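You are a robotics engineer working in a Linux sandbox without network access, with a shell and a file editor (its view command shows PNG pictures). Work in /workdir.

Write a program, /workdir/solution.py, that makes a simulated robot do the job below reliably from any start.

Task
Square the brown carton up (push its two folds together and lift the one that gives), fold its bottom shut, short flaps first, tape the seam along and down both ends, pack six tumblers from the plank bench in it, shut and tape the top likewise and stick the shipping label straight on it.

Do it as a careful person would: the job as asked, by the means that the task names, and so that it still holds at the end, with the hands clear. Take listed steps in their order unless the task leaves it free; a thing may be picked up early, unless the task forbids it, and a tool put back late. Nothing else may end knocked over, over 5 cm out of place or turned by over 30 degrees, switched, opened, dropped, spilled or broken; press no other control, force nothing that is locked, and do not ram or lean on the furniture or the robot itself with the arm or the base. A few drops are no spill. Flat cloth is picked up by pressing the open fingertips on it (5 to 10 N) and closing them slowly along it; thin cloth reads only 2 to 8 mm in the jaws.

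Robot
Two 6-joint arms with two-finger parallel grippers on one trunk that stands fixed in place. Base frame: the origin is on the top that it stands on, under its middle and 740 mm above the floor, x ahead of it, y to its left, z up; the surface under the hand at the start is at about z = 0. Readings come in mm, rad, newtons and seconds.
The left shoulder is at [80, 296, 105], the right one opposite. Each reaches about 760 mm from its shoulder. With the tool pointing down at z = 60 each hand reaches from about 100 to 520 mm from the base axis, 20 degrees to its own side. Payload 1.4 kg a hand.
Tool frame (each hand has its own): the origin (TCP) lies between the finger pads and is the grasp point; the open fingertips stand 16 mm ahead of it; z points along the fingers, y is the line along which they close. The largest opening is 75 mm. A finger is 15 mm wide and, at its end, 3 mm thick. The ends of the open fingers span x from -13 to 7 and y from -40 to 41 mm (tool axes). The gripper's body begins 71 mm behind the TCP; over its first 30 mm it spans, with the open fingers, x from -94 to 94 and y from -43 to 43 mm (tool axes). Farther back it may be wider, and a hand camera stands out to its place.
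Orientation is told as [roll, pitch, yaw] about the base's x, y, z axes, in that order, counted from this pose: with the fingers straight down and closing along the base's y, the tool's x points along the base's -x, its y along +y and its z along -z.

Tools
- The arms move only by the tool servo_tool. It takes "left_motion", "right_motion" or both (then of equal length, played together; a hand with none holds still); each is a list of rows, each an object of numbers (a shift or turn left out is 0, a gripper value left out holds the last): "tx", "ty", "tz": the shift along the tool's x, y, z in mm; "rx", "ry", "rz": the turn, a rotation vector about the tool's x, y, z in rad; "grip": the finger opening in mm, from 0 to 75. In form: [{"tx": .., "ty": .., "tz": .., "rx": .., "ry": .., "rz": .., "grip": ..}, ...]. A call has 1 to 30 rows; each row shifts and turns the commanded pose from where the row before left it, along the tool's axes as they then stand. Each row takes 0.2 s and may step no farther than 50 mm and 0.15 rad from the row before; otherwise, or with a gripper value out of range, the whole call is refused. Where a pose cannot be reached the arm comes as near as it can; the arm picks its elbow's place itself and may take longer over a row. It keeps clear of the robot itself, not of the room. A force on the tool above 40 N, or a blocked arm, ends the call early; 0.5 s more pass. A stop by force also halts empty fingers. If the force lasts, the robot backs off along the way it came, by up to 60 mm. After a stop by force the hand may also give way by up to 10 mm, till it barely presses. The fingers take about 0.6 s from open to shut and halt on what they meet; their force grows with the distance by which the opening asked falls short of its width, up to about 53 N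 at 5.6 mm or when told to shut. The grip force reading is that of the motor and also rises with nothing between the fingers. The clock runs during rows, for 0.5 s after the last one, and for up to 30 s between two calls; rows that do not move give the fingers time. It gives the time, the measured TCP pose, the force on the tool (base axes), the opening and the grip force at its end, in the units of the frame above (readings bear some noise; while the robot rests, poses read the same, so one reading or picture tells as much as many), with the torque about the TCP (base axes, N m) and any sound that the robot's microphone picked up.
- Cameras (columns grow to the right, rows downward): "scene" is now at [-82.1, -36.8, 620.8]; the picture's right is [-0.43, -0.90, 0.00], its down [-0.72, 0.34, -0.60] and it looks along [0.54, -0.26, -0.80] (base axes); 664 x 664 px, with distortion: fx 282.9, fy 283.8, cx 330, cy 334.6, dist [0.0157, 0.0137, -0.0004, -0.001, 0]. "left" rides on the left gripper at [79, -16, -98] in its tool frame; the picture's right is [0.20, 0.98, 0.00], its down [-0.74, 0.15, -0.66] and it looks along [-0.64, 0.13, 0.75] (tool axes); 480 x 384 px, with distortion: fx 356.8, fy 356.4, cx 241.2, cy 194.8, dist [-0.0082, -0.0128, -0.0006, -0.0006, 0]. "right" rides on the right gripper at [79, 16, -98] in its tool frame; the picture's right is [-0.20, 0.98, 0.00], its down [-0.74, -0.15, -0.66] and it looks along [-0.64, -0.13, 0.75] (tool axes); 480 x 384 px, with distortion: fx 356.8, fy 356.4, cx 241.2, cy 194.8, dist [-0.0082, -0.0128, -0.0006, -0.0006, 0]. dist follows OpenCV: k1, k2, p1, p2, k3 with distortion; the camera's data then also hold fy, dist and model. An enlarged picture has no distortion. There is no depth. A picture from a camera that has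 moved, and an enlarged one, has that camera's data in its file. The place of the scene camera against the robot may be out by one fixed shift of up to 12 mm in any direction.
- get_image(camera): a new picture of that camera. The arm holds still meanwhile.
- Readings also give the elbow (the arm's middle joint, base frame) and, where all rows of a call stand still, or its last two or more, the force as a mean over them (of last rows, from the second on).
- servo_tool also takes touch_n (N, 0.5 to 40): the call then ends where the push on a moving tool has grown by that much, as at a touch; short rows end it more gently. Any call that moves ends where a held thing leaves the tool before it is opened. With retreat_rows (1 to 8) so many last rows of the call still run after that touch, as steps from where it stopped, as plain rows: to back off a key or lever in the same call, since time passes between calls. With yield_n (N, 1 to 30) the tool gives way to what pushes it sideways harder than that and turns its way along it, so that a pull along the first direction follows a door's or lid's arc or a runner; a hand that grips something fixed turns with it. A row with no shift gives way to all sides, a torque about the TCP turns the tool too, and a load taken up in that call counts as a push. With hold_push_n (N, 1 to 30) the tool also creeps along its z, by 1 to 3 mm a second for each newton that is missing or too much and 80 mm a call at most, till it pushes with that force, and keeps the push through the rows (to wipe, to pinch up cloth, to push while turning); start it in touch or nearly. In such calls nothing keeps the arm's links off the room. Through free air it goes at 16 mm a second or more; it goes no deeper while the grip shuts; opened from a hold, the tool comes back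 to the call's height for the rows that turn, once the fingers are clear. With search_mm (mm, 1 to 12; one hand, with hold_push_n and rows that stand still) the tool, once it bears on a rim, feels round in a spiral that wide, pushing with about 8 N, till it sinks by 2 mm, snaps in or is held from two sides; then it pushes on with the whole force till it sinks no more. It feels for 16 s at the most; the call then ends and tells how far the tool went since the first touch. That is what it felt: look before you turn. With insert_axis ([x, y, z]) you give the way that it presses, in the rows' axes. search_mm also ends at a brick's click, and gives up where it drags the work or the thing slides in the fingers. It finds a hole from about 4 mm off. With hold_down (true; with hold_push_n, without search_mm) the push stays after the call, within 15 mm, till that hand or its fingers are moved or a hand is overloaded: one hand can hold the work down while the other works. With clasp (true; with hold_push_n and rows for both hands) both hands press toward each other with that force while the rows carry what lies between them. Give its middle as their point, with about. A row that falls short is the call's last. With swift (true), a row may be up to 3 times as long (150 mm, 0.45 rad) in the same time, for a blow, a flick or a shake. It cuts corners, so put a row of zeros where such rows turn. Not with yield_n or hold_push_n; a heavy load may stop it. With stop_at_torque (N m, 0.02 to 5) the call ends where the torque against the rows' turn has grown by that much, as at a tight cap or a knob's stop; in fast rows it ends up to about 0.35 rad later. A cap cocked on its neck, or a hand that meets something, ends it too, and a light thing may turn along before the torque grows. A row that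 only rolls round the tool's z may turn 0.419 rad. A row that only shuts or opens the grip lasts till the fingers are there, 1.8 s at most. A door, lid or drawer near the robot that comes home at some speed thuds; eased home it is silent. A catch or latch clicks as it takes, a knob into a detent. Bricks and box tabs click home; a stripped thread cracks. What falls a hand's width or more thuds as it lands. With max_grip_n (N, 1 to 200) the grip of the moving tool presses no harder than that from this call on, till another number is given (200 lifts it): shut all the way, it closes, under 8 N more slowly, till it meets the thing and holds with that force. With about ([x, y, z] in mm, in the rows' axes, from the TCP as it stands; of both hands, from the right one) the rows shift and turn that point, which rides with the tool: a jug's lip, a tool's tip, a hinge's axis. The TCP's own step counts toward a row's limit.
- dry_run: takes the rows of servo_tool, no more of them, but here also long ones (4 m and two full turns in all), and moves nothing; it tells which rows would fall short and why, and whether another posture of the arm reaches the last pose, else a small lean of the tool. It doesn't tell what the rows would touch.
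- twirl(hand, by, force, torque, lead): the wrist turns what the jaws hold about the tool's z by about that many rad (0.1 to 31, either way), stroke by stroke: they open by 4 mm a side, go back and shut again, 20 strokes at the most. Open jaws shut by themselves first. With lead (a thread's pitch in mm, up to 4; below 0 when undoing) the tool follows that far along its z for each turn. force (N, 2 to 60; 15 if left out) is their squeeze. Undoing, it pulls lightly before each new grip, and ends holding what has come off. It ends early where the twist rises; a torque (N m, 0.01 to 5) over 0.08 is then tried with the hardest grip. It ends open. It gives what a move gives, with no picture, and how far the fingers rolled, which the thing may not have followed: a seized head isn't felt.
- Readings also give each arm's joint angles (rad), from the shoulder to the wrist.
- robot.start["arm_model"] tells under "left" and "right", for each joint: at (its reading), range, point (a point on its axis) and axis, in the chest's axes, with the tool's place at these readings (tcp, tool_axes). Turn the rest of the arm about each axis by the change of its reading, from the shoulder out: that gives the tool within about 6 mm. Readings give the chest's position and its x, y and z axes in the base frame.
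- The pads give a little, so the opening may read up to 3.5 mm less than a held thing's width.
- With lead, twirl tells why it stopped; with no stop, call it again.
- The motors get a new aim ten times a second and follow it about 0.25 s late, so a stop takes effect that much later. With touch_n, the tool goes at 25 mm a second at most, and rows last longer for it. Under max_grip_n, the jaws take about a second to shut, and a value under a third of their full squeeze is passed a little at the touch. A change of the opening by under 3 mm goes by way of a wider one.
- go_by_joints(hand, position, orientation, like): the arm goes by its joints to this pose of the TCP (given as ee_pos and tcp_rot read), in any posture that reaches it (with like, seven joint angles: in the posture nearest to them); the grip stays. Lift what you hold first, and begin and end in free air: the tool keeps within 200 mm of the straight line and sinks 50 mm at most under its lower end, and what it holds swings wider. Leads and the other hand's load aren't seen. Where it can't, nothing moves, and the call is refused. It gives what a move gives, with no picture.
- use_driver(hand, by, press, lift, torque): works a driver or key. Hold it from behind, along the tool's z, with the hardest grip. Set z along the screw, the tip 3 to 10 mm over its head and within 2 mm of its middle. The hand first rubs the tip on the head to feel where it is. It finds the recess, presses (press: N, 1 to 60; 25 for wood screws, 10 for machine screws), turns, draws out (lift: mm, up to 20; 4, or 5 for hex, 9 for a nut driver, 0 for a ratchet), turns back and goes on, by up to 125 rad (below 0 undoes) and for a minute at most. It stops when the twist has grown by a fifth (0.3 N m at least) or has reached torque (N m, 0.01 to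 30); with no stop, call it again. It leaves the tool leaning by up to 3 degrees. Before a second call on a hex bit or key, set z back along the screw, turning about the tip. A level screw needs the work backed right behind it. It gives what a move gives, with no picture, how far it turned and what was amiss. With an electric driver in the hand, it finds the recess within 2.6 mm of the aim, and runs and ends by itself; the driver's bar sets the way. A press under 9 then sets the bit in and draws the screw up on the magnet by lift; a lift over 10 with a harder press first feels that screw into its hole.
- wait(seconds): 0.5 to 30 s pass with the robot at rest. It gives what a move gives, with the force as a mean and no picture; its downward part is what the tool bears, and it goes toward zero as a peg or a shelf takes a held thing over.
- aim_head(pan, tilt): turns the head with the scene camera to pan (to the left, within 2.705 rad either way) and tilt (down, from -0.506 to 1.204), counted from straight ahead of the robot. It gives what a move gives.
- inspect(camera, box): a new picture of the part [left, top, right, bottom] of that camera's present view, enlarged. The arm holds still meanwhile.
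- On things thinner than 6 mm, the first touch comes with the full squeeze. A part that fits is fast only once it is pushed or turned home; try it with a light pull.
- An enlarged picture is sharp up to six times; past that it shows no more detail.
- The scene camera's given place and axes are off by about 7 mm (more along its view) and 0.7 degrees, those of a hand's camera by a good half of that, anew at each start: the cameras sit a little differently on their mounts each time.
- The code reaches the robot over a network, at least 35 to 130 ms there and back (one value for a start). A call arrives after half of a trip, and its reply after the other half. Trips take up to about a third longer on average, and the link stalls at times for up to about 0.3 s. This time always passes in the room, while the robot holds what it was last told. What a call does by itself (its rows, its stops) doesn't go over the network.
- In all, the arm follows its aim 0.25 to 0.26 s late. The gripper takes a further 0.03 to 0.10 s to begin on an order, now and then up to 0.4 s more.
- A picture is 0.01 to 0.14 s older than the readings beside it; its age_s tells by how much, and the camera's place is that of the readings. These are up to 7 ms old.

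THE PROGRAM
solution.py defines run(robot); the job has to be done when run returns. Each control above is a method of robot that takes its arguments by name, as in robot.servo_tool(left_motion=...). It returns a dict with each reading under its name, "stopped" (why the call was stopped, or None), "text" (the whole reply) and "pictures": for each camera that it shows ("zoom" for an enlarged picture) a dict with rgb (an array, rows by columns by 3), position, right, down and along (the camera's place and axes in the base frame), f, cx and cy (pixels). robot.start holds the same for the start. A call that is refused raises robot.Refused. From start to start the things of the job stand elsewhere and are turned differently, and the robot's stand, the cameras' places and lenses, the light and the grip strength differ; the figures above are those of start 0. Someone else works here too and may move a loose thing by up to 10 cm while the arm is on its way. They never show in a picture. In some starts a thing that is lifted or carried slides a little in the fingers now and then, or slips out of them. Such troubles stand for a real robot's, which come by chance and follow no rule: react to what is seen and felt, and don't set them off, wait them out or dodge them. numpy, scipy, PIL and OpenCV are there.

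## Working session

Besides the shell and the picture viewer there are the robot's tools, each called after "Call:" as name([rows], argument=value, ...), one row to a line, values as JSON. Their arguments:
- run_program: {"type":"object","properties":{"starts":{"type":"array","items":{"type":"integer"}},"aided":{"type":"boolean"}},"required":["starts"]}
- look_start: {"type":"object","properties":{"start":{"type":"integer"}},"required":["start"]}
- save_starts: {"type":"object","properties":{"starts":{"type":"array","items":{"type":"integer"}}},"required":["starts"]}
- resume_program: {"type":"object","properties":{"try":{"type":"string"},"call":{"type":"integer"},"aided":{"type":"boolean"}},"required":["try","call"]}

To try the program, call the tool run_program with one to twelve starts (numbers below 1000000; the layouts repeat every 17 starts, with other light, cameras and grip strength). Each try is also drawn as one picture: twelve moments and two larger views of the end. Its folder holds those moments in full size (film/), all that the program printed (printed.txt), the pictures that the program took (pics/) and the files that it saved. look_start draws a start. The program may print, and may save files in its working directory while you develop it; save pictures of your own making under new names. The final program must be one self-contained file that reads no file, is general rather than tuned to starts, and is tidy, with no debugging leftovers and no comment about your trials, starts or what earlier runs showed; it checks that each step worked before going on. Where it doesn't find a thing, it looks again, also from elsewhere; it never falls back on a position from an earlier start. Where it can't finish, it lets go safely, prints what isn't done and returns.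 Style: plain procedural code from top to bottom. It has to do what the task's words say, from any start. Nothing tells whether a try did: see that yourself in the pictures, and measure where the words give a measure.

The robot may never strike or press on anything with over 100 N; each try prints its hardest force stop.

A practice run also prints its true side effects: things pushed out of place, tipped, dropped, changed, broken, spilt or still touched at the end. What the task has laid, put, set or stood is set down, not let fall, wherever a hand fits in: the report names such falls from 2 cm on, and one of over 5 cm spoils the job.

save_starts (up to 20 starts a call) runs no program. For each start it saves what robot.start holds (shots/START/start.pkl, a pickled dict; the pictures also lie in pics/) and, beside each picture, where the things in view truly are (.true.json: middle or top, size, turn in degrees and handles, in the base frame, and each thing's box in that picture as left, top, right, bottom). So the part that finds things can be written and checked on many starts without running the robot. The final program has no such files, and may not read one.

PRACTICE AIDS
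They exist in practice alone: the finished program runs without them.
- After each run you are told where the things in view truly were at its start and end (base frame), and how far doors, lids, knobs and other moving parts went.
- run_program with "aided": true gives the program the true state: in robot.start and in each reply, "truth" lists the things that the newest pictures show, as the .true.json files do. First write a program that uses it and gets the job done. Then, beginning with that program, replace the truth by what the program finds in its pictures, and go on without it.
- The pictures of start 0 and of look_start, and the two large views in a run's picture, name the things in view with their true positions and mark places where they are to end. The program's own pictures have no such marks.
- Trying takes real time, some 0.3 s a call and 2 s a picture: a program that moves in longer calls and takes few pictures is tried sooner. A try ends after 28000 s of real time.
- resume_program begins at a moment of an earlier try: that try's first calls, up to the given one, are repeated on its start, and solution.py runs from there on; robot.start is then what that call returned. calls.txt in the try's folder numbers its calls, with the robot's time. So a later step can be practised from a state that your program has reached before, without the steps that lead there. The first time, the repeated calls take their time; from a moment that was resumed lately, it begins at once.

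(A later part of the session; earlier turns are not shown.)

```bash
cd /workdir && cat src/b_room.py src/g_shift.py
```

```text
# ---------------------------------------------------------------- room to move

def hand_points(hand, opening):
    """Points on the outline of a gripper and its camera, in the tool's frame."""
    points = []
    for s in (1, -1):
        for x, z, thick in ((7, 16, 2), (-4, 16, 2), (7, -15, 7), (-35, -15, 7), (7, -40, 18), (-62, -42, 18),
                            (-92, -58, 27), (-45, -58, 27), (7, -58, 27)):
            points += [(x, s * opening / 2, z), (x, s * min(opening / 2 + thick, 56), z)]
        points += [(x, s * 43, z) for x in (-92, -45, 5) for z in (-70, -95)]
    points += [(-CRANK + 30 * np.cos(a), 30 * np.sin(a), z) for a in np.arange(8) * np.pi / 4 for z in (-120, -155, -190)]
    side = -16 * SIDE[hand]
    points += [vec(90, side, -116) + 18 * s * axis for s in (1, -1) for axis in np.eye(3)]
    return np.array(points + [(x, side / 2, -123) for x in (10, 35, 60)], float)


def line_distance(points, a, b):
    share = np.clip((points - a) @ (b - a) / ((b - a) @ (b - a)), 0, 1)
    return np.linalg.norm(points - a - share[:, None] * (b - a), axis=1).min()


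def postures(hand, T, outline):
    """Points of a hand and its arm, as they truly stand and as the robot reckons them, with the thickness around each."""
    q = true_joints(hand, T)
    clouds = []
    for angles, shift in ((q, STATE['shift'][hand]), (q - joint_error(hand, q), 0)):
        tool, joints = arm_chain(hand, angles)
        arm = joints[:-1, None] + np.linspace(0, 1, 6)[:, None] * np.diff(joints, axis=0)[:, None]
        clouds.append(np.vstack([arm.reshape(-1, 3), apply(tool, outline)]) + shift)
    return clouds, np.r_[np.full(24, 36), np.zeros(len(outline))]


def body_room(hand, clouds):
    margin, foot = np.inf, vec(60, 300 * SIDE[hand], 0)
    for cloud, shift in zip(clouds, (STATE['shift'][hand], 0)):
        arm, points = cloud[:24], cloud[24:]
        margin = min(margin, line_distance(points - shift, foot, foot + 110 * Z) - 80,
                     line_distance(points, arm[0], arm[5]) - 62, line_distance(points, 0 * Z, 600 * Z) - 32,
                     line_distance(points, 0 * Z, 30 * Z) - 55, line_distance(arm, 0 * Z, 600 * Z) - 62)
    return margin


def bench_room(cloud, outline):
    return min(cloud[24:][outline[:, 2] < -30, 2].min() - 5, cloud[12:24, 2].min() - 45)


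def room(hand, T, outline):
    """The least of a pose's margins, in mm: to the bench, to the robot's own body and (scaled) to the joints' limits."""
    margin = 100 * reach_margin(hand, T)
    if margin < 0:
        return margin
    clouds = postures(hand, T, outline)[0]
    return min(margin, body_room(hand, clouds), bench_room(clouds[0], outline))


def pushing_room(hand, T, push, opening=0):
    """The margin to the robot's own body and to the joints' limits of the aim for a push."""
    T = pushing(hand, T, push)
    return min(100 * reach_margin(hand, T) + 15, body_room(hand, postures(hand, T, hand_points(hand, opening))[0][1:] * 2))


def raised(hand, T, height):
    """The pose that much higher, leaning away from the arm's base as little as the wrist allows."""
    across = unit(np.cross(T[:3, 3] - [60, 300 * SIDE[hand], 0], Z))
    poses = [pose(T[:3, 3] + height * Z, turn_matrix(tilt * across) @ T[:3, :3]) for tilt in np.arange(0, 0.8, 0.04)]
    return max(poses, key=lambda U: min(0.08, reach_margin(hand, U)))


def solid(frame, *spans):
    """A box, given by its spans along the frame's axes."""
    return inverse(frame @ pose(np.mean(spans, 1))), np.ptp(spans, axis=1) / 2


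def solid_distance(points, box):
    over = np.abs(apply(box[0], points)) - box[1]
    return np.linalg.norm(np.maximum(over, 0), axis=-1) + np.minimum(over.max(-1), 0)


def arm_at(hand, T=None, opening=None):
    """The points of an arm, for the other one to keep clear of."""
    return postures(hand, aim(hand) if T is None else T, hand_points(hand, gap(hand) if opening is None else opening))


def clearance(hand, T, outline, ignore=(), other=None, floor=-np.inf):
    """Like room, and also to the things on the bench, to the other arm, and of the lowest point to a floor."""
    margin = 100 * reach_margin(hand, T)
    if margin < 0:
        return margin - 30
    clouds, thick = postures(hand, T, outline)
    margin = min(margin + 15, body_room(hand, clouds), bench_room(clouds[0], outline))
    load = apply(T, STATE['held'][hand])
    points, around = np.vstack([clouds[0], load]), np.r_[thick, np.zeros(len(load))]
    margin = min(margin, points[:, 2].min() - floor)
    for name, box in STATE['solids'].items():
        if name not in ignore:
            margin = min(margin, (solid_distance(points, box) - around).min())
    if other is not None:
        for own, size, theirs in ((points, around, other[0][0]), (clouds[1], thick, other[0][1])):
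            margin = min(margin, (cdist(own, theirs) - size[:, None] - other[1]).min() - 10)
    return margin


def joint_ways(first, last):
    """Lists of joint angles to pass: straight, then more and more raised, then by ever wider detours."""
    yield [first, last]
    lift = vec(0, 1, 1, 1, 1, 0)
    for up, over in sorted(itertools.product((0, 0.3, 0.6, 1), repeat=2), key=sum)[1:]:
        yield [first] + [q + share * lift * (PARKED - q) for q, share in ((first, up), (last, over)) if share] + [last]
    chance = np.random.default_rng(0)
    for spread in np.linspace(0.15, 0.7, 300):
        vias = first + np.outer((0.3, 0.7), last - first) + spread * (chance.normal(size=6) + chance.normal(size=(2, 6)) / 2)
        yield [first, *np.clip(vias, Q_LOW + 0.25, Q_HIGH - 0.25), last]


def plan_way(hand, goal, opening, other):
    """The first of these ways that keeps 25 mm from everything, or as much as its ends allow."""
    outline = hand_points(hand, opening)
    ends = [(T[:3, 3], clearance(hand, T, outline, other=other, floor=0)) for T in (aim(hand), goal)]
    best = (-np.inf, None)
    for way in joint_ways(true_joints(hand, aim(hand)), true_joints(hand, goal)):
        spare = np.inf
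        for q in np.vstack([np.linspace(a, b, 2 + int(np.abs(b - a).max() / 0.07))[1:] for a, b in zip(way, way[1:])]):
            T = true_pose(hand, q)
            needed = min(25, *(margin - 4 + 0.15 * np.linalg.norm(T[:3, 3] - end) for end, margin in ends))
            spare = min(spare, clearance(hand, T, outline, other=other, floor=0) - needed)
            if spare < best[0]:
                break
        best = max(best, (spare, way), key=lambda option: option[0])
        if spare >= 0:
            break
    if best[0] < 0 or min(m for _, m in ends) < 8: print('   tight way', hand, round(best[0]), [round(m) for _, m in ends])  # DEV
    if best[0] < -18:
        raise Trouble('no free way for the %s arm' % hand)
    return joint_path(hand, best[1])


def travel(grips=None, **goals):
    """Takes one hand or both through free air to poses that may lie far off."""
    paths = {}
    for hand, goal in goals.items():
        if reach_margin(hand, goal) < 0:
            raise Trouble('the %s hand cannot reach its goal' % hand)
        opening = max((grips or {}).get(hand, 0), gap(hand))
        paths[hand] = plan_way(hand, goal, opening, None if OTHER[hand] in goals else arm_at(OTHER[hand]))
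    count = max(map(len, paths.values()))
    paths = {h: p + p[-1:] * (count - len(p)) for h, p in paths.items()}
    if len(paths) == 2 and min(clearance('left', A, hand_points('left', 75), STATE['solids'], arm_at('right', B, 75))
                               for A, B in list(zip(paths['left'], paths['right']))[2:-2] or [goals.values()]) < 0:
        for hand, goal in goals.items():
            travel(grips, **{hand: goal})
    else:
        play(paths, grips)
    for hand in goals:
        realign(hand)


def park(*hands):
    goals = {h: true_pose(h, PARKED) for h in hands if np.abs(true_joints(h, aim(h)) - PARKED).max() > 0.05}
    if goals:
        travel(**goals)


def roomiest(hand, ways, opening=0, ignore=(), other=None, extra=lambda T: np.inf, ample=25):
    """Of several lists of poses, the first with ample clearance or else the clearest, and its margin."""
    outline = hand_points(hand, opening)
    best = (-np.inf, None)
    for way in ways:
        margin = ample
        for T in way:
            margin = min(margin, clearance(hand, T, outline, ignore, other), extra(T))
            if margin <= best[0]:
                break
        else:
            best = (margin, way)
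            if margin >= ample:
                break
    return best


# ---------------------------------------------------------------- shifting things over the bench

BENCH_FRICTION = 0.38
ASKEW = 5  # the open carton is clasped that far off its middle, so that the squeeze holds it open
WORK_ZONE = [solid(np.eye(4), (30, far), across, (0, 250)) for far, across in ((358, (-55, 30)), (335, (-130, 130)), (315, (-300, 320)))]
FEEDER_GRIPS = {'left': 0, 'right': 66}  # the aims of two hands that press hard overlap, so they must interlock
FEEDER_OUTLINE = np.vstack([pieces_of(loop(rectangle(-26, 92, -60, 60, -40)))[:, 0], rectangle(-50, 0, -38, 38, 0)])


def frames_along(stations, spacing):
    frames = [stations[0]]
    for A, B in zip(stations, stations[1:]):
        count = max(1, int(np.ceil(max(np.divide(apart(A, B), (spacing, spacing / 200))))))
        frames += [between(A, B, (k + 1) / count) for k in range(count)]
    return frames


def sweep_room(frames, outline, boxes):
    """How far a thing stays from these boxes on its way. What it stands close to at first only must not get closer."""
    margin = np.inf
    for box in boxes:
        distances = [solid_distance(apply(T, outline), box).min() for T in frames]
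        margin = min(margin, min(distances) + max(0, 22 - distances[0]))
    return margin


def drag_poses(frames, spots, opening, ignore):
    """The roomiest way for both right fingertips to stay on one of these spots of a thing while it passes the frames."""
    def ways():
        for spot, turn in itertools.product(spots, np.radians([0, 30, -30, 60, -60, 90, -90])):
            outward = [np.arctan2(*(apply(T, spot)[:2] - (60, -300))[::-1]) - yaw_of(T) for T in (frames[0], frames[-1])]
            azimuth = outward[0] + wrap(outward[1] - outward[0]) / 2 + turn
            tilted = ((T @ fingers_at(spot, leaning(azimuth, tilt), (6, 0, 16)) for tilt in np.arange(0, 1.11, 0.05)) for T in frames)
            way = [next((T for T in poses if reach_margin('right', T) > 0.07), None) for poses in map(list, tilted)]
            if all(T is not None for T in way):
                yield [raised('right', way[0], 50), *way, raised('right', way[-1], 50)]

    return roomiest('right', ways(), opening, ignore, ample=18)


def drag(way, opening, push, weight, confirm):
    """Presses both fingertips on a thing and takes it along. The height of its top is felt anew for each stretch."""
    point = vec(6, 0, 16)
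    travel({'right': opening}, right=way[0])
    confirm()
    move(step=10, right=[raised('right', way[1], 12), pushing('right', way[1], -0.6 * push * Z, point)])
    for first in range(1, len(way) - 2, 3):
        stretch = way[first:min(first + 4, len(way) - 1)]
        level = np.clip(apply(where('right'), point)[2] - apply(stretch[0], point)[2], -10, 10) * Z
        pull = BENCH_FRICTION * (push + weight) * unit(apply(stretch[-1], point) - apply(stretch[0], point) + 1e-6)
        move(step=12, right=[pushing('right', shifted(T, level), pull - push * Z, point) for T in stretch])
        print('   drag', level[2].round(), (apply(where('right'), point) - apply(stretch[-1], point)).round())  # DEV
    here = where('right')
    move(step=8, right=[pushing('right', here, -0.6 * push * Z, point), raised('right', here, 15), raised('right', here, 50)])


def carry_poses(hand, start, goal, spot, opening, ignore, steepest=0.75):
    """Poses for clasping a spot of the wall on the hand's side, from one place to another."""
    def at(frame, out, lean):
        return frame @ on_wall(spot + SIDE[hand] * out * Y, -SIDE[hand] * Y, 0 * Z, lean)

    return roomiest(hand, ([raised(hand, at(start, 25, lean), up), at(start, 14, lean), at(start, 0, lean),
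                            at(goal, 0, lean), at(goal, 16, lean), raised(hand, at(goal, 25, lean), 70)]
                           for up in (70, 35) for lean in (0.65, 0.5, 0.75, 0.35, 0.95, 1.1) if lean <= steepest), opening, ignore, ample=14)


def carry(poses, start, goal, grips, squeeze, pull, lift, confirm):
    """Clasps a thing between both hands and takes it from one place to another."""
    def clasped(hand, k, frame, up, force):
        return pushing(hand, shifted(poses[hand][k], up * Z), force - squeeze * SIDE[hand] * frame[:3, 1])

    force = pull * unit(goal[:3, 3] - start[:3, 3] + 1e-6)
    travel(grips, **{h: poses[h][0] for h in SIDE})
    confirm()
    move(step=20, **{h: poses[h][1] for h in SIDE})
    ways = {h: [poses[h][2], clasped(h, 2, start, 0, 0), clasped(h, 2, start, lift, force),
                clasped(h, 3, goal, lift, force), clasped(h, 3, goal, 0, 0), poses[h][3], poses[h][4]] for h in SIDE}
    move(step=8, unbroken=squeeze > 10, **ways)
    move(step=20, **{h: poses[h][5] for h in SIDE})


def carton_clasp(goal):
    """Where the carton is clasped to take it to the goal: the margin, each hand's poses, and the two frames."""
    start, shape = STATE['carton'], STATE['shape']
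    crosswise = abs(start[1, 0]) > 0.8
    turn = place(0, 0, -90 * np.sign(start[1, 0]) if crosswise else 0)
    across = (104 if crosswise else 74) * Y - ASKEW * ((shape is TUBE) * Z + (shape is STANDING) * X)
    plans = {h: carry_poses(h, start @ turn, goal @ turn, max(55, shape['height']) * Z + SIDE[h] * across, 45, ['carton']) for h in SIDE}
    return min(plan[0] for plan in plans.values()), {h: plans[h][1] for h in SIDE}, start @ turn, goal @ turn


def bring_carton(goal, within=8.0):
    """Carries the carton to the goal unless it stands close enough to it."""
    for last in (False, False, True):
        distance, angle = apart(STATE['carton'], goal)
        if max(distance, 130 * angle) < within * (1 + last):
            return
        margin, poses, start, end = carton_clasp(goal)
        print('carry', round(distance), round(np.degrees(angle)), 'margin', round(margin))  # DEV
        if margin < -10 or last:
            raise Trouble('the carton cannot be brought to its place')
        loaded = len(STATE['packed']) / 6
        carry(poses, start, end, dict.fromkeys(SIDE, 45), 5 + 3 * loaded, loaded, 8, confirm_carton)
        see_carton((goal, STATE['shape']))


def feeder_clasp(goal, ignore=()):
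    start, end = (T @ pose((41, 0, -LABEL_HEIGHT)) for T in (STATE['label'], goal))
    plans = {h: carry_poses(h, start, end, vec(0, 60 * SIDE[h], 35), FEEDER_GRIPS[h], ['feeder', 'label', *ignore], 1.1) for h in SIDE}
    return min(plan[0] for plan in plans.values()), {h: plans[h][1] for h in SIDE}, start, end


def feeder_berth():
    """The nearest place for the feeder outside the work zone."""
    label, best = STATE['label'], (-np.inf, None)
    boxes = [STATE['solids'][name] for name in ('wall', 'leaflet', 'gun')]
    for shift in sorted([0 * Z, *level_grid(-10, 200, -200, 200, 10).reshape(-1, 3)], key=np.linalg.norm):
        goal = shifted(label, shift)
        if min(solid_distance(apply(goal, FEEDER_OUTLINE), zone).min() for zone in WORK_ZONE) > (8 if shift.any() else -3):
            if not shift.any():
                return label
            margin = sweep_room(frames_along([label, goal], 30), FEEDER_OUTLINE, boxes)
            margin = min(margin, feeder_clasp(goal, STATE['tumblers'])[0] if margin > best[0] else margin)
            best = max(best, (margin, goal), key=lambda option: option[0])
            if margin > 12:
                break
    print('berth', best[0], best[1][:2, 3] - label[:2, 3])  # DEV
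    if best[0] < 0:
        raise Trouble('there is no place to slide the label feeder to')
    return best[1]


def slide_feeder(goal, confirm):
    margin, poses, start, end = feeder_clasp(goal)
    print('slide feeder', margin)  # DEV
    if margin < -5:
        raise Trouble('the hands have no room beside the label feeder')
    carry(poses, start, end, FEEDER_GRIPS, 15, 7, 0, confirm)
    note_label(goal)
    park('left', 'right')
```

```bash
cd /workdir && cat src/z_job.py && cat dry.py dd o
```

```text
# ---------------------------------------------------------------- the job, step by step
# Each step starts from what it sees, so that it can be taken up again after a mishap.

def make_room():
    """Moves the tumblers and, if it must be, the label feeder out of the way of the carton and the hands."""
    label, berth = STATE['label'], feeder_berth()
    zones = list(WORK_ZONE)
    if berth is not label:
        zones += [solid(T, (-50, 110), (-190, 190), (-75, 100)) for T in frames_along([label, berth], 40)]
    note_label(berth)
    zones += [solid(T, (-180, 180), (-125, 125), (0, 100)) for T in flat_route()]
    note_label(label)
    clear_tumblers(zones)
    if berth is not label:
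        slide_feeder(berth, confirm_label)
        see_label()
    see_tumblers()
    clear_tumblers(zones)


def fetch_carton():
    for _ in range(4):
        distance, angle = apart(STATE['carton'], SQUARING_SITE)
        if distance < 14 and angle < 0.09:
            return
        spots = [(x, y, 13) for y in (0, 30, -30) for x in (-60, 0, -100, 60)]
        margin, way = drag_poses(flat_route(), spots, 75, ['carton'])
        print('drag', round(distance), round(np.degrees(angle)), 'margin', margin)  # DEV
        if margin < 0:
            break
        drag(way, 75, 12, 1, confirm_carton)
        note_carton(SQUARING_SITE, FLAT)
        park('right')
        see_carton()
    raise Trouble('the flat carton cannot be brought between the arms')


def square_up():
    if STATE['shape'] is FLAT:
        fetch_carton()
        flat = STATE['carton']
        square_carton()
        note_carton(flat @ place(-70, 0, 0), TUBE)
        park('right')
        if see_carton((STATE['carton'], TUBE), (flat, FLAT)) is FLAT:
            raise Trouble('the carton has not opened')


def tip_over(before, after, site, turn, half):
    """Rolls the carton from one shape into the next, unless it has that already."""
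    if STATE['shape'] is before:
        bring_carton(site, 14)
        start = STATE['carton']
        goal = pose(site[:3, 3], start[:3, :3])
        roll_over(start @ place(0, 0, turn), half, goal)
        if see_carton((goal, after), (start, before)) is before:
            raise Trouble('the carton has not turned over')


def stand_bottom_up():
    tip_over(TUBE, STANDING, STANDING_SITE, 90, 104)


def fold_bottom_short_flaps():
    bring_carton(STANDING_SITE, 14)
    fold_flap_pair(STATE['carton'] @ place(0, 0, 90), 102, 158, (52, 30), 0, 20, 138)
    see_carton((STATE['carton'], HALF_FOLDED), (STATE['carton'], STANDING))
    if min(see_flaps(0, 1)) < 66:
        raise Trouble('a short bottom flap has not stayed down')


def fold_bottom_long_flaps():
    if apart(STATE['carton'], SITE)[1] > 0.6:
        turn_by_flap(SITE)
        see_carton()
    bring_carton(SITE)
    fold_flap_pair(STATE['carton'], 72, 162, (57, 57), 0.45, 0, 90)
    see_carton((STATE['carton'], BOTTOM_FOLDED), (STATE['carton'], HALF_FOLDED))
    if min(see_flaps(2, 3)) < 35:
        raise Trouble('a long bottom flap has not stayed down')


def tape_shut(shut, depth):
    bring_carton(SITE)
    loose = STATE['shape']
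    take_gun()
    whole = tape_seam(shut, depth)
    park('left')
    put_gun_down()
    park('right')
    if see_carton((STATE['carton'], shut), (STATE['carton'], loose)) is not shut or not tape_shows() or not whole:
        raise Trouble('the tape does not run unbroken along the seam and down both ends')


def tape_bottom():
    tape_shut(BOTTOM_TAPED, 52)


def turn_upright():
    tip_over(BOTTOM_TAPED, ON_END, SITE, 0, 74)
    tip_over(ON_END, UPRIGHT, SITE, 0, 74)
    bring_carton(SITE)
    park('left', 'right')


def pack():
    see_tumblers()
    for _ in range(20):
        if len(STATE['packed']) == 6:
            return
        pack_next()
    raise Trouble('not all tumblers are packed')


def fold_top_short_flaps():
    bring_carton(SITE)
    angles = see_flaps(0, 1)
    carton = crease_top_short_flaps([h for h, angle in zip(('left', 'right'), angles) if angle < 52])
    see_carton((carton, TOP_CREASED), (carton, UPRIGHT))
    if min(see_flaps(0, 1)) < 52:
        raise Trouble('a short top flap has not stayed down')


def fold_top():
    travel({h: 0 for h in SIDE}, **{h: at_top_end(h, STATE['carton'], -22, 46) for h in SIDE})
    hold_top_short_flaps()
    fold_top_long_flaps()
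    note_carton(STATE['carton'], TOP_FOLDED)
    park('left', 'right')
    see_carton((STATE['carton'], TOP_FOLDED), (STATE['carton'], TOP_CREASED))
    if min(see_flaps(2, 3)) < 38:
        raise Trouble('a long top flap has not stayed down')


def tape_top():
    tape_shut(TOP_TAPED, 41)


def return_gun():
    home = STATE['homes']['gun']
    for _ in range(4):
        see_gun()
        distance = max(np.linalg.norm(apply(STATE['gun'], p) - apply(home, p)) for p in (0 * X, ROLL))
        print('gun from home', distance, np.degrees(apart(STATE['gun'], home)[1]))  # DEV
        if distance < 35 and apart(STATE['gun'], home)[1] < 0.3:
            return
        drag_gun(home)
    raise Trouble('the tape gun is not back in its place')


def stick_label():
    if 'labelled' not in STATE:
        see_label()
        for _ in range(3):
            margin, site, hand, pick, lay, help_poses, spot, azimuth, up = label_plan()
            if site is STATE['carton']:
                break
            bring_carton(site)
        if margin < 0 or site is not STATE['carton']:
            raise Trouble('the hands have no room to bring the label to the carton')
        STATE['label spot'] = inverse(site) @ spot
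        lay_label(hand, pick, lay, help_poses, azimuth, up)
    see_carton()
    label, size = fit_label(STATE['carton view'], STATE['carton'] @ STATE['label spot'])
    if np.abs(size - (100, 76)).max() > 15:
        raise Trouble('the label does not lie on the carton')
    smooth_label(label)
    see_carton()
    label, size = fit_label(STATE['carton view'], label)
    print('label', (inverse(STATE['carton']) @ label)[:2, 3], np.degrees(yaw_of(inverse(STATE['carton']) @ label)), size)  # DEV
    if abs(np.sin(yaw_of(inverse(STATE['carton']) @ label))) > 0.14:
        print('The label is not quite straight.')


def return_feeder():
    label, home = STATE['label'], STATE['homes']['label']
    distance = apart(label, home)[0]
    if distance > 38:
        goal = between(label, home, 1 - 20 / distance)
        outline = apply(goal, FEEDER_OUTLINE[:-4])
        here = STATE['carton']
        for site in [here] + LABEL_SITES:
            note_carton(site, TOP_TAPED)
            if solid_distance(outline, STATE['solids']['carton']).min() > 10 and feeder_clasp(goal)[0] > 5:
                break
        note_carton(here, TOP_TAPED)
        bring_carton(site)
        slide_feeder(goal, lambda: None)


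def withdraw():
    """Sets down what the hands hold and takes them clear."""
    for hand in SIDE:
        name, spot, _ = STATE['holding'].get(hand, (None, None, None))
        if name and name != 'label' and gap(hand) < 10:
            let_go(hand, 62)
            name = None
        if name is None and gap(hand) < 10:
            set_grip(hand, 20)
        STATE['command'][hand] = read_pose(hand)
        STATE['astray'].add(hand)
        if np.abs(true_joints(hand, aim(hand)) - PARKED).max() > 0.2:
            move(step=15, **{hand: max((raised(hand, aim(hand), up) for up in (60, 30, 0)), key=lambda T: reach_margin(hand, T) > 0)})
        realign(hand)
    for hand, (name, spot, _) in list(STATE['holding'].items()):
        if OTHER[hand] not in STATE['holding']:
            park(OTHER[hand])
        if name == 'gun':
            put_gun_down()
        elif name != 'label':
            put_tumbler(hand, spot)
    park('left', 'right')


def look_again():
    """After a mishap: where the carton and the loose things are now."""
    if 'homes' in STATE:
        if STATE['shape'] is FLAT:
            note_carton(search('carton', flat_carton_in), FLAT)
        else:
            see_carton()
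        if len(STATE['packed']) < 6:
            see_tumblers()
        if 'labelled' not in STATE:
            see_label()


STEPS = [(calibrate, 'calibrating the arms'), (survey, 'finding the things'), (make_room, 'making room'),
         (square_up, 'squaring the carton up'), (stand_bottom_up, 'standing it bottom up'),
         (fold_bottom_short_flaps, 'folding the short bottom flaps'), (fold_bottom_long_flaps, 'folding the long bottom flaps'),
         (tape_bottom, 'taping the bottom'), (turn_upright, 'turning the carton upright'), (pack, 'packing the tumblers'),
         (fold_top_short_flaps, 'folding the short top flaps'), (fold_top, 'folding the long top flaps'),
         (tape_top, 'taping the top'), (return_gun, 'putting the tape gun back'), (stick_label, 'sticking the label on'),
         (return_feeder, 'putting the label feeder back')]


def see_through(step, words):
    """Does a step, and takes it up again a few times where it goes wrong. Tells whether it got done."""
    for tried in range(4):
        try:
            if tried:
                withdraw()
                look_again()
            step()
            return True
        except (Trouble, STATE['robot'].Refused) as trouble:
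            print('While %s: %s' % (words, trouble))
            DEV_TROUBLE(step, tried)  # DEV
    return False


def run(robot):
    begin(robot)
    for k, (step, words) in enumerate(STEPS):
        if not see_through(step, words):
            try:
                withdraw()
            except (Trouble, robot.Refused) as trouble:
                print('The hands are not clear: %s' % trouble)
            print('Not done: ' + ', '.join(words for _, words in STEPS[k:]) + '.')
            return
    print('The carton is packed, taped and labelled.')
# kinematic dry run of the whole job with faked perception:  python3 dry.py LAYOUT [last step]
import os,sys,pickle,inspect,time,builtins,numpy as np
n=int(sys.argv[1]); os.makedirs('/tmp/dry%d'%n,exist_ok=True); os.chdir('/tmp/dry%d'%n)
import glob
src=''.join(open(f).read() for f in sorted(glob.glob('/workdir/src/*.py'))).replace('\ndef run(robot)','\ndef final_run(robot)')+open('/workdir/dev.py').read()
g={}; exec(compile(src,'solution.py','exec'),g); globals().update({k:v for k,v in g.items() if not k.startswith('__') and k!='print'})
S=STATE; L=pickle.load(open('/workdir/layouts.pkl','rb'))[n]
QUIET=('   roll','   lift','   fold','   drag','   levels','   shoved','   packed','take','MARK','   carton')
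def say(*a,**k):
    if not (a and isinstance(a[0],str) and a[0].startswith(QUIET)): builtins.print(*[round(float(x),1) if isinstance(x,(float,np.floating)) else x for x in a])
g['print']=say
WORST={}
class Fake:
    class Refused(Exception): pass
    start=pickle.load(open('/workdir/shots/2/start.pkl','rb'))
    def servo_tool(s,left_motion=None,right_motion=None,**kw):
        r=dict(S['reading']); names=[]; f=sys._getframe()
        while f: names.append(f.f_code.co_name); f=f.f_back
        who=next(x for x in names[1:] if x not in ('g','play','move','steer','set_grip','go','roll','lift','bear_down','<genexpr>','<listcomp>','swing','dab','let_go'))
        for h,m in (('left',left_motion),('right',right_motion)):
            if not m: continue
            T=S['command'][h]; U=aim(h); r[h+'_ee_pos']=list(U[:3,3]); r[h+'_tcp_rot']=list(Rotation.from_matrix(U[:3,:3]@TOOL_DOWN).as_euler('xyz'))
            for row in m[::-1]:
                if np.linalg.norm([row['tx'],row['ty'],row['tz']])>50 or np.linalg.norm([row['rx'],row['ry'],row['rz']])>0.15: print('   ROW TOO LONG',who,h,row)
                out=hand_points(h,row.get('grip',r[h+'_finger_gap'])); clouds,thick=postures(h,T,out)
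                vals={'reach':100*reach_margin(h,T)+8,'body':body_room(h,clouds)+5}
                load=apply(T,S['held'][h]); pts=np.vstack([clouds[0],load]); ar=np.r_[thick,np.zeros(len(load))]
                for name,box in S['solids'].items():
                    if name=='carton' and who!='travel': continue
                    if who in ('take_tumbler','put_tumbler') and name.startswith('tumbler') and np.linalg.norm((S['tumblers'][name]-T[:3,3])[:2])<30: continue
                    if who in ('take_gun','put_gun_down') and name in GUN_PARTS or 'drag_gun' in names and name in GUN_PARTS or who=='lay_label' and name in ('label',) or 'slide_feeder' in names and name=='feeder': continue
                    vals[name]=(solid_distance(pts,box)-ar).min()
                for k,v in vals.items():
                    if v<8: WORST[(who,h,k)]=min(WORST.get((who,h,k),99),round(v))
                T=T@inverse(pose([row['tx'],row['ty'],row['tz']],turn_matrix([row['rx'],row['ry'],row['rz']])))
            if 'grip' in m[-1]:
                r[h+'_finger_gap']=m[-1]['grip']
                if m[-1]['grip']==0 and 'set_grip' in names: r[h+'_finger_gap']={'take_gun':22,'take_tumbler':47}.get(names[names.index('set_grip')+1],0)
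            k=len(m)
        r['clock']+=0.2*k+0.7; r['stopped']=None; r['text']=''; r['heard']='snap' if 'tape_seam' in names and '<genexpr>' in names else 'rip'
        return r
    def __getattr__(s,n): return lambda **kw: S['reading']
def nothing(*a,**k): return None
for name in ('look','look_at','snap','confirm_carton','confirm_label','true_up_gun','carton_view','mark','DEV_CARTON'): g[name]=nothing
def parked(): park('left','right')
for name in ('see_tumblers','see_gun','see_label'): g[name]=parked
def fake_survey():
    swing(left=PARKED,right=PARKED)
    S['solids']['wall']=solid(L['wall'],(0,200),(-2000,2000),(-100,1500)); S['solids']['leaflet']=solid(L['leaflet']@pose(R=ry(np.pi/6)),(0,170),(-210,210),(0,306))
    S['wood']=pickle.load(open('/workdir/woods.pkl','rb'))[n]
    note_label(L['label']); note_carton(L['flat'],FLAT); note_gun(L['gun'])
    for k,t in enumerate(L['tumblers']): note_tumbler('tumbler %d'%k,t)
    S['homes']={'label':S['label'],'gun':S['gun']}; S['carton view']=None
def see_carton(*e):
    if e: note_carton(*e[0])
    return S['shape']
g.update(see_carton=see_carton,confirm_gun=lambda:S['gun'],feel_down=lambda *a:0,tape_shows=lambda:True,fit_carton=lambda v,s,f,*a:(f,1),
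    fit_label=lambda v,f:(f,vec(100,76)),see_flaps=lambda *k:[0,0] if S['shape'] is UPRIGHT else [80,80],
    tumblers_in=lambda v,a,**k:[(1,vec(a[0]+15,a[2]+15))])
_sq=square_carton
def fake_square():
    keep=g['pushing']; g['pushing']=lambda h,T,*a:T; _sq(); g['pushing']=keep
g['square_carton']=fake_square
begin(Fake()); fake_survey()
for step,words in STEPS[2:]:
    t=time.time(); c=S['reading']['clock']; WORST.clear()
    try: step()
    except Trouble as e:
        import traceback; print('TROUBLE',step.__name__,e,[f.name for f in traceback.extract_tb(sys.exc_info()[2])][1:]); print(WORST); break
    print('==',step.__name__,'cpu %d sim %d'%(time.time()-t,S['reading']['clock']-c),' '.join('%s.%s.%s=%d'%(a,b[0],k,v) for (a,b,k),v in WORST.items()))
    if step.__name__ in sys.argv[2:]: break
#!/bin/bash
# dry-run several layouts on both processors
cd /workdir; export OMP_NUM_THREADS=1 OPENBLAS_NUM_THREADS=1
echo "$@" | tr ' ' '\n' | xargs -P2 -I{} sh -c 'timeout 500 python3 dry.py {} $LAST > /tmp/dry_{}.txt 2>&1'
for n in "$@"; do echo "##### $n"; grep -v -E "${HIDE:-^xxx}" /tmp/dry_$n.txt | cut -c1-220; done
#!/bin/bash
# ./o RUN [first call] [last call]
d=$(ls -d /workdir/runs/$1* | tail -1); echo $d
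awk -F'[][]' -v a=${2:-0} -v b=${3:-99999} '$2+0>=a && $2+0<=b' $d/log.txt | sed -E 's/ (K|L|R|Kb|Fb|Lb|Rb)=(8[7-9]|9[0-3])//g; s/,None//g; s/ +/ /g; s/\. / /g; s/\.\]/]/g; s/\[ /[/g' | grep -v -E "${HIDE:-^xxx}" | cut -c1-${W:-200}
```

```bash
cd /workdir && cat src/f_look.py src/e_see2.py dev.py
```

```text
# ---------------------------------------------------------------- keeping track of the things

def note_carton(frame, shape, skew=0):
    points = carton_panels(**shape)[0].reshape(-1, 3)
    STATE['carton'], STATE['shape'], STATE['skew'] = frame, shape, skew
    STATE['solids']['carton'] = solid(frame, *zip(points.min(0) * [1, 1, 0] - 1, points.max(0) + 1))


def note_label(label):
    STATE['label'] = label
    STATE['solids']['feeder'] = solid(label, (-26, 92), (-60, 60), (-75, 0))
    if 'labelled' not in STATE:
        STATE['solids']['label'] = solid(label, (-50, -26), (-38, 38), (-4, 2))


def note_gun(gun):
    STATE['gun'] = gun
    STATE['solids']['gun'] = solid(gun, (40, 243), (-46, 81), (-29, 29))
    STATE['solids']['handle'] = solid(gun, (-64, 40), (-11, 11), (-29, 16))


def note_tumbler(name, spot):
    STATE['tumblers'][name] = vec(*spot[:2], 0)
    STATE['solids'][name] = solid(pose((*spot[:2], 0)), (-23, 23), (-23, 23), (0, GLASS_HEIGHT))


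def forget_tumbler(name):
    del STATE['tumblers'][name], STATE['solids'][name]


def turn_head(by):
    if by != STATE.get('head turn', 0):
        STATE['robot'].aim_head(pan=HEAD[0] + by, tilt=HEAD[1])
        STATE['head turn'] = by
    STATE['overview'] = look('scene')
    return STATE['overview']


def search(what, find):
    """Tries find on an overview of the bench; if need be again with the right arm swung aside and the head turned."""
    park('left', 'right')
    for posture, head in ((PARKED, 0), (AWAY, 0), (AWAY, -0.3), (PARKED, 0.4)):
        if np.abs(true_joints('right', aim('right')) - posture).max() > 0.05:
            travel(right=true_pose('right', posture))
        found = find(turn_head(head))
        if found is not None:
            break
    if head:
        turn_head(0)
    park('right')
    if found is None:
        raise Trouble('%s not found' % what)
    return found


def fixtures_in(view):
    (wall_score, wall), (leaflet_score, leaflet) = find_wall(view), find_leaflet(view)
    return (wall, leaflet) if wall_score > 0.3 and leaflet_score > 0.2 else None


def label_near(guess):
    view = look_at(corners(guess, (-90, 90), (-80, 80), (0,)))
    label, size = fit_label(view, guess)
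    return label if np.abs(size - (100, 76)).max() < 5 else None


def label_in(view):
    return next((label for label in (label_near(guess) for _, guess in label_guesses(view)) if label is not None), None)


def gun_in(view):
    for _, guess in gun_guesses(view):
        gun, share = fit_gun(look_at(corners(guess, (-90, 200), (-50, 100), (-29, 29))), guess)
        print('gun', gun[:2, 3], np.degrees(yaw_of(gun)), share)  # DEV
        if share > 0.33:
            return gun
    return None


def flat_carton_in(view):
    for _, guess in flat_carton_guesses(view):
        close = look_at(corners(guess, (-190, 190), (-135, 135), (0,)))
        frame, support = max((fit_carton(close, FLAT, guess @ place(0, 0, turn)) for turn in (0, 180)), key=lambda fit: fit[1])
        if support > 0.7:
            return frame
    return None


def tumblers_on_bench(view):
    """The tumblers that are not packed yet, looked for tile by tile till all of them are beyond doubt."""
    grid, free = free_wood(view)
    tiles = [(x, x + 240, y, y + 270) for x in (-60, 180, 420) for y in (-540, -270, 0, 270)]
    known = list(STATE['tumblers'].values())
    usual, count, found = np.mean([vec(280, -50, 0)] + 9 * known, 0), 6 - len(STATE['packed']), []
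    for x0, x1, y0, y1 in sorted(tiles, key=lambda t: np.hypot(t[0] + 120 - usual[0], t[2] + 135 - usual[1])):
        if not free[(grid[..., 0] > x0) & (grid[..., 0] < x1) & (grid[..., 1] > y0) & (grid[..., 1] < y1)].any():
            continue
        close = look_at(corners(np.eye(4), (x0 - 25, x1 + 25), (y0 - 25, y1 + 25), (GLASS_HEIGHT,)))
        for score, spot in tumblers_in(close, (x0 - 4, x1 + 4, y0 - 4, y1 + 4)):
            if (x0 - 4 < spot[0] < x1 + 4 and y0 - 4 < spot[1] < y1 + 4 and all(np.hypot(*(spot - s)) > 30 for _, s in found)
                    and min(solid_distance(vec(*spot, 5), STATE['solids'][name]) for name in ('carton', 'feeder')) > 10):
                found.append((score + any(np.hypot(*(spot - s[:2])) < 10 for s in known), spot))
        if sum(score > 0.55 for score, _ in found) >= count:
            break
    return [spot for _, spot in sorted(found, key=lambda find: -find[0])[:count]] if len(found) >= count else None


def see_tumblers():
    spots = search('tumblers', tumblers_on_bench)
    for name in list(STATE['tumblers']):
        forget_tumbler(name)
    for k, spot in enumerate(spots):
        note_tumbler('tumbler %d' % k, spot)
    print('tumblers', np.round(spots).tolist())  # DEV


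def see_gun():
    note_gun(search('tape gun', gun_in))


def see_label():
    note_label(search('label', label_in))


def carton_view(frame, shape, margin):
    points = carton_panels(**shape)[0].reshape(-1, 3)
    return look_at(corners(frame, *zip(points.min(0) - [margin, margin, 0], points.max(0) + [margin, margin, 0])))


def see_carton(*expected):
    """Finds the carton in one of the expected (frame, shape) pairs, at first near them and then farther off, and gives
    its shape. Without any, it is expected as last noted."""
    expected = expected or [(STATE['carton'], STATE['shape'])]
    for margin, shifts in ((50, (0,)), (140, (-100, -50, 0, 50, 100))):
        view = carton_view(*expected[0], margin)
        fits = [(*fit_carton(view, shape, shifted(frame, (dx, dy, 0)), 32, 0.24), shape)
                for frame, shape in expected for dx in shifts for dy in shifts]
        frame, support, shape = max(fits, key=lambda fit: fit[1])
        frame, support, skew = fit_skewed(view, shape, frame)
        DEV_CARTON(frame, [round(f[1], 2) for f in fits[:4]] + [support, skew])  # DEV
        if support > 0.6:
            note_carton(frame, shape, skew)
            STATE['carton view'] = view
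            return shape
        park(*(h for h in SIDE if h not in STATE['holding']))
    raise Trouble('the carton is not to be seen in the shape that it should have')


def see_flaps(*flaps):
    """The angles of these upper flaps in the last picture of the carton."""
    shape = {'upper': (0, 0, 0, 0), 'skew': STATE['skew']} | STATE['shape']
    upper = flap_angles(STATE['carton view'], shape, STATE['carton'], flaps)['upper']
    print('flaps', upper)  # DEV
    return [upper[k] for k in flaps]


def confirm_carton():
    """With the hands beside it, makes sure that the carton still stands where it did."""
    frame, shape = STATE['carton'], STATE['shape'] | {'skew': STATE['skew']}
    view = carton_view(frame, shape, 20)
    seen, support = fit_carton(view, shape, frame, 14, 0)
    unmoved = edge_support(view, in_sight(view, frame, *carton_panels(**shape)))
    print('confirm', round(unmoved, 2), round(support, 2), round(apart(seen, frame)[0]))  # DEV
    if max(support, unmoved) < 0.45 or (apart(seen, frame)[0] > 9 and support > unmoved + 0.05):
        raise Trouble('the carton has been moved')


def survey():
    wall, leaflet = search('wall and leaflet', fixtures_in)
    STATE['solids']['wall'] = solid(wall, (0, 200), (-2000, 2000), (-100, 1500))
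    STATE['solids']['leaflet'] = solid(leaflet @ pose(R=ry(np.pi / 6)), (0, 170), (-210, 210), (0, 306))
    STATE['wood'] = free_wood(STATE['overview'])
    see_label()
    note_carton(search('carton', flat_carton_in), FLAT)
    see_tumblers()
    see_gun()
    STATE['homes'] = {'label': STATE['label'], 'gun': STATE['gun']}


# ---------------------------------------------------------------- seeing the carton

def carton_panels(height, lie=np.eye(3), lower=(0, 0), upper=(0, 0, 0, 0), skew=0, taped=False):
    """The corners of the carton's walls and flaps over its place on the bench, and its edges. The body's middle is that
    high; flap angles are in degrees, the short flaps' first; the short walls are out of square by skew."""
    if not height:
        return rectangle(-170, 170, -115, 115, FLAT_TOP)[None], FLAT_EDGES
    panels, edges = [], []
    for k, (normal, half, width, hinge) in enumerate(((X, 103, 70, 43), (-X, 103, 70, 43), (Y, 73, 101, 47), (-Y, 73, 101, 47))):
        along = np.cross(Z, normal)
        panels.append([half * normal + a * width * along + b * hinge * Z for a, b in ((1, 1), (1, -1), (-1, -1), (-1, 1))])
        edges += loop(panels[-1])[::2] * (k > 1)
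        for s, angle in ((-1, lower[k // 2]), (1, upper[k])):
            fold = np.radians(angle)
            base, out = half * normal + s * hinge * Z, 70 * (s * np.cos(fold) * Z - np.sin(fold) * normal)
            panels.append([base + a * (width - 3) * along + b * out for a, b in ((1, 0), (1, 1), (-1, 1), (-1, 0))])
            edges += loop(panels[-1])[:4 if angle > 20 else 3]
    pieces = pieces_of(edges, 24)
    under_tape = taped & (np.abs(pieces.mean(1)[:, 1]) < 24) & (pieces.mean(1)[:, 2] > 40)
    lay = pose(height * Z, lie @ np.column_stack([X, rz(np.radians(skew)) @ Y, Z]))
    return apply(lay, panels), apply(lay, pieces[~under_tape])


def in_sight(view, frame, panels, pieces):
    """Those pieces of a thing that none of its panels hides."""
    middles = pieces.mean(1)
    rays = apply(inverse(frame), view['T'][:3, 3]) - middles
    rays /= np.linalg.norm(rays, axis=1, keepdims=True)
    seen = np.ones(len(pieces), bool)
    for panel in panels:
        a, b = panel[1] - panel[0], panel[3] - panel[0]
        normal = unit(np.cross(a, b))
        depth = (panel[0] - middles) @ normal
        reach = depth / (rays @ normal + 1e-9)
        shares = (middles + reach[:, None] * rays - panel[0]) @ np.column_stack([a / (a @ a), b / (b @ b)])
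        seen &= ~((reach > 0) & (np.abs(depth) > 2.5) & (np.abs(shares - 0.5) < 0.52).all(1))
    return apply(frame, pieces[seen])


def fit_carton(view, shape, frame, reach=25, turn=0.16):
    """The place of the carton in that shape near the frame, and how well it fits."""
    model = carton_panels(**shape)
    return fit_edges(view, lambda T: in_sight(view, T, *model), frame, reach, turn)


def fit_skewed(view, shape, frame):
    """Refines a fit by letting the short walls stand out of square. Gives the place, how well it fits, and the skew."""
    skews = (0,) if shape is FLAT else (0, 2.5, -2.5, 5, -5) + (8, -8) * ('taped' not in shape and 'lower' not in shape)
    return max(((*fit_carton(view, shape | {'skew': skew}, frame @ place(0, 0, -skew / 3), 8, 0), skew) for skew in skews),
               key=lambda fit: fit[1] - abs(fit[2]) / 200)


def flap_angles(view, shape, frame, flaps):
    """The shape with these of its upper flaps folded as far as the picture shows. A flap that doesn't show stands up."""
    for k in flaps:
        def support(angle):
            upper = [angle if j == k else other for j, other in enumerate(shape['upper'])]
            panels = carton_panels(**shape | {'upper': upper})[0]
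            flap = panels[3 * k + 2]
            pieces = in_sight(view, frame, panels, np.vstack([pieces_of(loop(flap)[:3], 12), pieces_of([flap[1:3]], 12)]))
            eye, a, b = view['T'][:3, 3], *apply(frame, flap[[0, 3]])
            pieces = pieces[np.abs((pieces.mean(1) - eye) @ unit(np.cross(a - eye, b - eye))) > 7]
            profiles = edge_profiles(view, pieces, 5, 0.8, True)[0] if len(pieces) else np.zeros((1, 21))
            return profiles[:, 4:17].max(1).sum() / max(len(pieces), 18), upper

        best, upper = max(map(support, range(-10, 104, 3)))
        print('flap', k, upper[k], round(best, 2))  # DEV
        shape = shape | {'upper': [0 if j == k and best < 0.3 else angle for j, angle in enumerate(upper)]}
    return shape


FLAT = {'height': 0}
TUBE = {'height': 74, 'lie': rx(np.pi / 2)}
STANDING = {'height': 117}
HALF_FOLDED = STANDING | {'upper': (90, 90, 0, 0)}
BOTTOM_FOLDED = STANDING | {'upper': (90, 90, 52, 52)}
SEALED = {'upper': (90, 90, 90, 90), 'taped': True}
BOTTOM_TAPED = STANDING | SEALED
ON_END = {'height': 104, 'lie': ry(np.pi / 2)} | SEALED
UPRIGHT = {'height': 49, 'lower': (90, 90)}
TOP_CREASED = UPRIGHT | {'upper': (66, 66, 0, 0)}
TOP_FOLDED = UPRIGHT | {'upper': (87, 87, 52, 52)}
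TOP_TAPED = UPRIGHT | SEALED
# ---- development harness (never part of the final program)
import pickle, time, json, os, traceback, builtins, glob
np.set_printoptions(precision=2, suppress=True, linewidth=220)
DEV = {'calls': 0, 't0': time.time(), 'troubles': 0}
SHAPES = {n: globals()[n] for n in 'FLAT TUBE STANDING HALF_FOLDED BOTTOM_FOLDED BOTTOM_TAPED ON_END UPRIGHT TOP_CREASED TOP_FOLDED TOP_TAPED'.split()}
rad = np.radians
def print(*a, **k):
    with open('log.txt', 'a') as f: builtins.print('[%d]' % DEV['calls'], *a, file=f)
    if a and isinstance(a[0], str) and a[0].startswith(('While', 'Not done', 'The ')): builtins.print('[%d]' % DEV['calls'], *a)
class Counted:
    def __init__(s, robot): s._r = robot; s.start = robot.start; s.Refused = robot.Refused
    def __getattr__(s, name):
        f = getattr(s._r, name)
        def g(**kw):
            DEV['calls'] += 1
            r = f(**kw)
            if name == 'servo_tool':
                with open('log.pkl', 'ab') as o: pickle.dump((DEV['calls'], dict(STATE['command']), {k: v for k, v in r.items() if k != 'pictures'}), o)
                if r.get('heard') and 'rip' not in str(r['heard']): print('   HEARD', r['heard'])
            return r
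        return g
def DEV_VIEW(name, view):
    os.makedirs('views', exist_ok=True)
    pickle.dump({k: v for k, v in view.items() if k != 'rgb'} | {'name': name, 'truth': STATE.get('truth'), 'hands': {h: where(h) for h in SIDE}, 'gaps': {h: gap(h) for h in SIDE}, 'carton': STATE.get('carton')}, open('views/%03d.pkl' % DEV['calls'], 'wb'))
    view['call'] = DEV['calls']
    cv2.imwrite('views/%03d.png' % DEV['calls'], view['rgb'][..., ::-1], [cv2.IMWRITE_PNG_COMPRESSION, 1])
def shape_name(shape): return next((n for n, s in SHAPES.items() if s is shape), None)
def mark(name):
    st = {k: v for k, v in STATE.items() if k not in ('robot', 'shape', 'truth')}
    for k in ('overview', 'carton view'):
        if st.get(k): st[k] = {a: b for a, b in st[k].items() if a not in ('tones', 'card')}
    st['reading'] = {k: v for k, v in st['reading'].items() if k != 'pictures'}
    st['shape name'] = shape_name(STATE.get('shape'))
    pickle.dump((st, DEV['calls']), open('mark_%s.pkl' % name, 'wb'))
    print('MARK', name, 'clock', STATE['reading']['clock'], 'real', round(time.time() - DEV['t0']), 'cpu', round(time.process_time()))
def restore(run, name):
    st, DEV['calls'] = pickle.load(open('/workdir/runs/%s/mark_%s.pkl' % (run, name), 'rb'))
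    STATE.update(st)
    if st.get('shape name'): STATE['shape'] = SHAPES[st['shape name']]
def truth(*keys):
    return [t for t in (STATE.get('truth') or []) if any(k in t['name'] for k in keys)]
def angles():
    short = lambda n: ''.join({'back': 'K', 'bottom': 'b', 'top': 't', 'flap': '', 'wall': ''}.get(w, w[0].upper()) for w in n.split()[2:]) or 'C'
    if STATE.get('truth'): print('      ', ' '.join(sorted('%s=%s' % (short(t['name']), round(t['now']) if 'now' in t else (t.get('centre') or t.get('top'), t.get('yaw'), t.get('tilt'))) for t in truth('brown carton'))).replace('.0,', ',').replace(', ', ','))
def DEV_CARTON(frame, supports):
    print('   carton', frame[:2, 3].round(), round(np.degrees(yaw_of(frame)), 1), np.round(supports, 2)); angles()
class Halt(Exception): pass
def DEV_TROUBLE(step, tried):
    DEV['troubles'] += 1; DEV['grave'] = DEV.get('grave', 0) + ('not where' not in str(__import__('sys').exc_info()[1]))
    print(''.join(traceback.format_exc().split('\n    ')[0:0]), [f.name for f in traceback.extract_tb(__import__('sys').exc_info()[2])][1:])
    mark('trouble%d' % DEV['troubles']); look('scene')
    if 'carton' in STATE: snap()
    if DEV['grave'] >= DEV.get('halt', 99) or DEV['troubles'] > 8: raise Halt()
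def snap(points=None):
    if DEV.get('snaps', True):
        v = look_at(corners(STATE['carton'], (-130, 130), (-110, 110), (0, 230)) if points is None else points); angles(); return v
def from_mark(robot, marks):
    """restores the mark that matches the moment resumed; gives its name"""
    def miss(m):
        r = pickle.load(open('/workdir/runs/%s/mark_%s.pkl' % m, 'rb'))[0]['reading']
        return abs(r['clock'] - robot.start['clock']) / 300 + sum(np.abs(np.subtract(r[h + '_joint angles'], robot.start[h + '_joint angles'])).sum() for h in SIDE)
    m = min(marks, key=miss); restore(*m); builtins.print('resumed', m, DEV['calls']); print('resumed', m)
    return m[1]
def job(first=None, last=None):
    names = [s.__name__ for s, _ in STEPS]
    for step, words in STEPS[names.index(first) + 1 if first else 0:names.index(last) + 1 if last else None]:
        if not see_through(step, words):
            builtins.print('FAILED at', step.__name__); withdraw(); return False
        mark(step.__name__)
    return True
def run(robot):
    begin(Counted(robot))
    try:
        experiment(robot)
    except Halt:
        builtins.print('halted')
    except Exception:
        print(traceback.format_exc()); builtins.print(traceback.format_exc()[-500:])
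    mark('end'); builtins.print('calls', DEV['calls'], 'clock', round(STATE['reading']['clock']), 'real', round(time.time() - DEV['t0']))
def replay_state(run, call):
    """the arms' state after a call of an earlier run"""
    with open('/workdir/runs/%s/log.pkl' % run, 'rb') as f:
        while True:
            try: n, cmd, r = pickle.load(f)
            except EOFError: break
            if n > call: break
            STATE['command'] = cmd; STATE['reading'] = r
    DEV['calls'] = call; STATE['astray'] = set()
def felt(h, point=TIP):
    q = ik(h, read_pose(h))[0]; tau = (ik(h, STATE['command'][h])[0] - q) * STIFFNESS
    w = 1 / np.array([1, 1, 1, .15, .15, .15])
    return np.linalg.lstsq((jacobian(h, q, point)[:3] * 1e-3).T * w[:, None], tau * w, rcond=None)[0]
say = builtins.print
```

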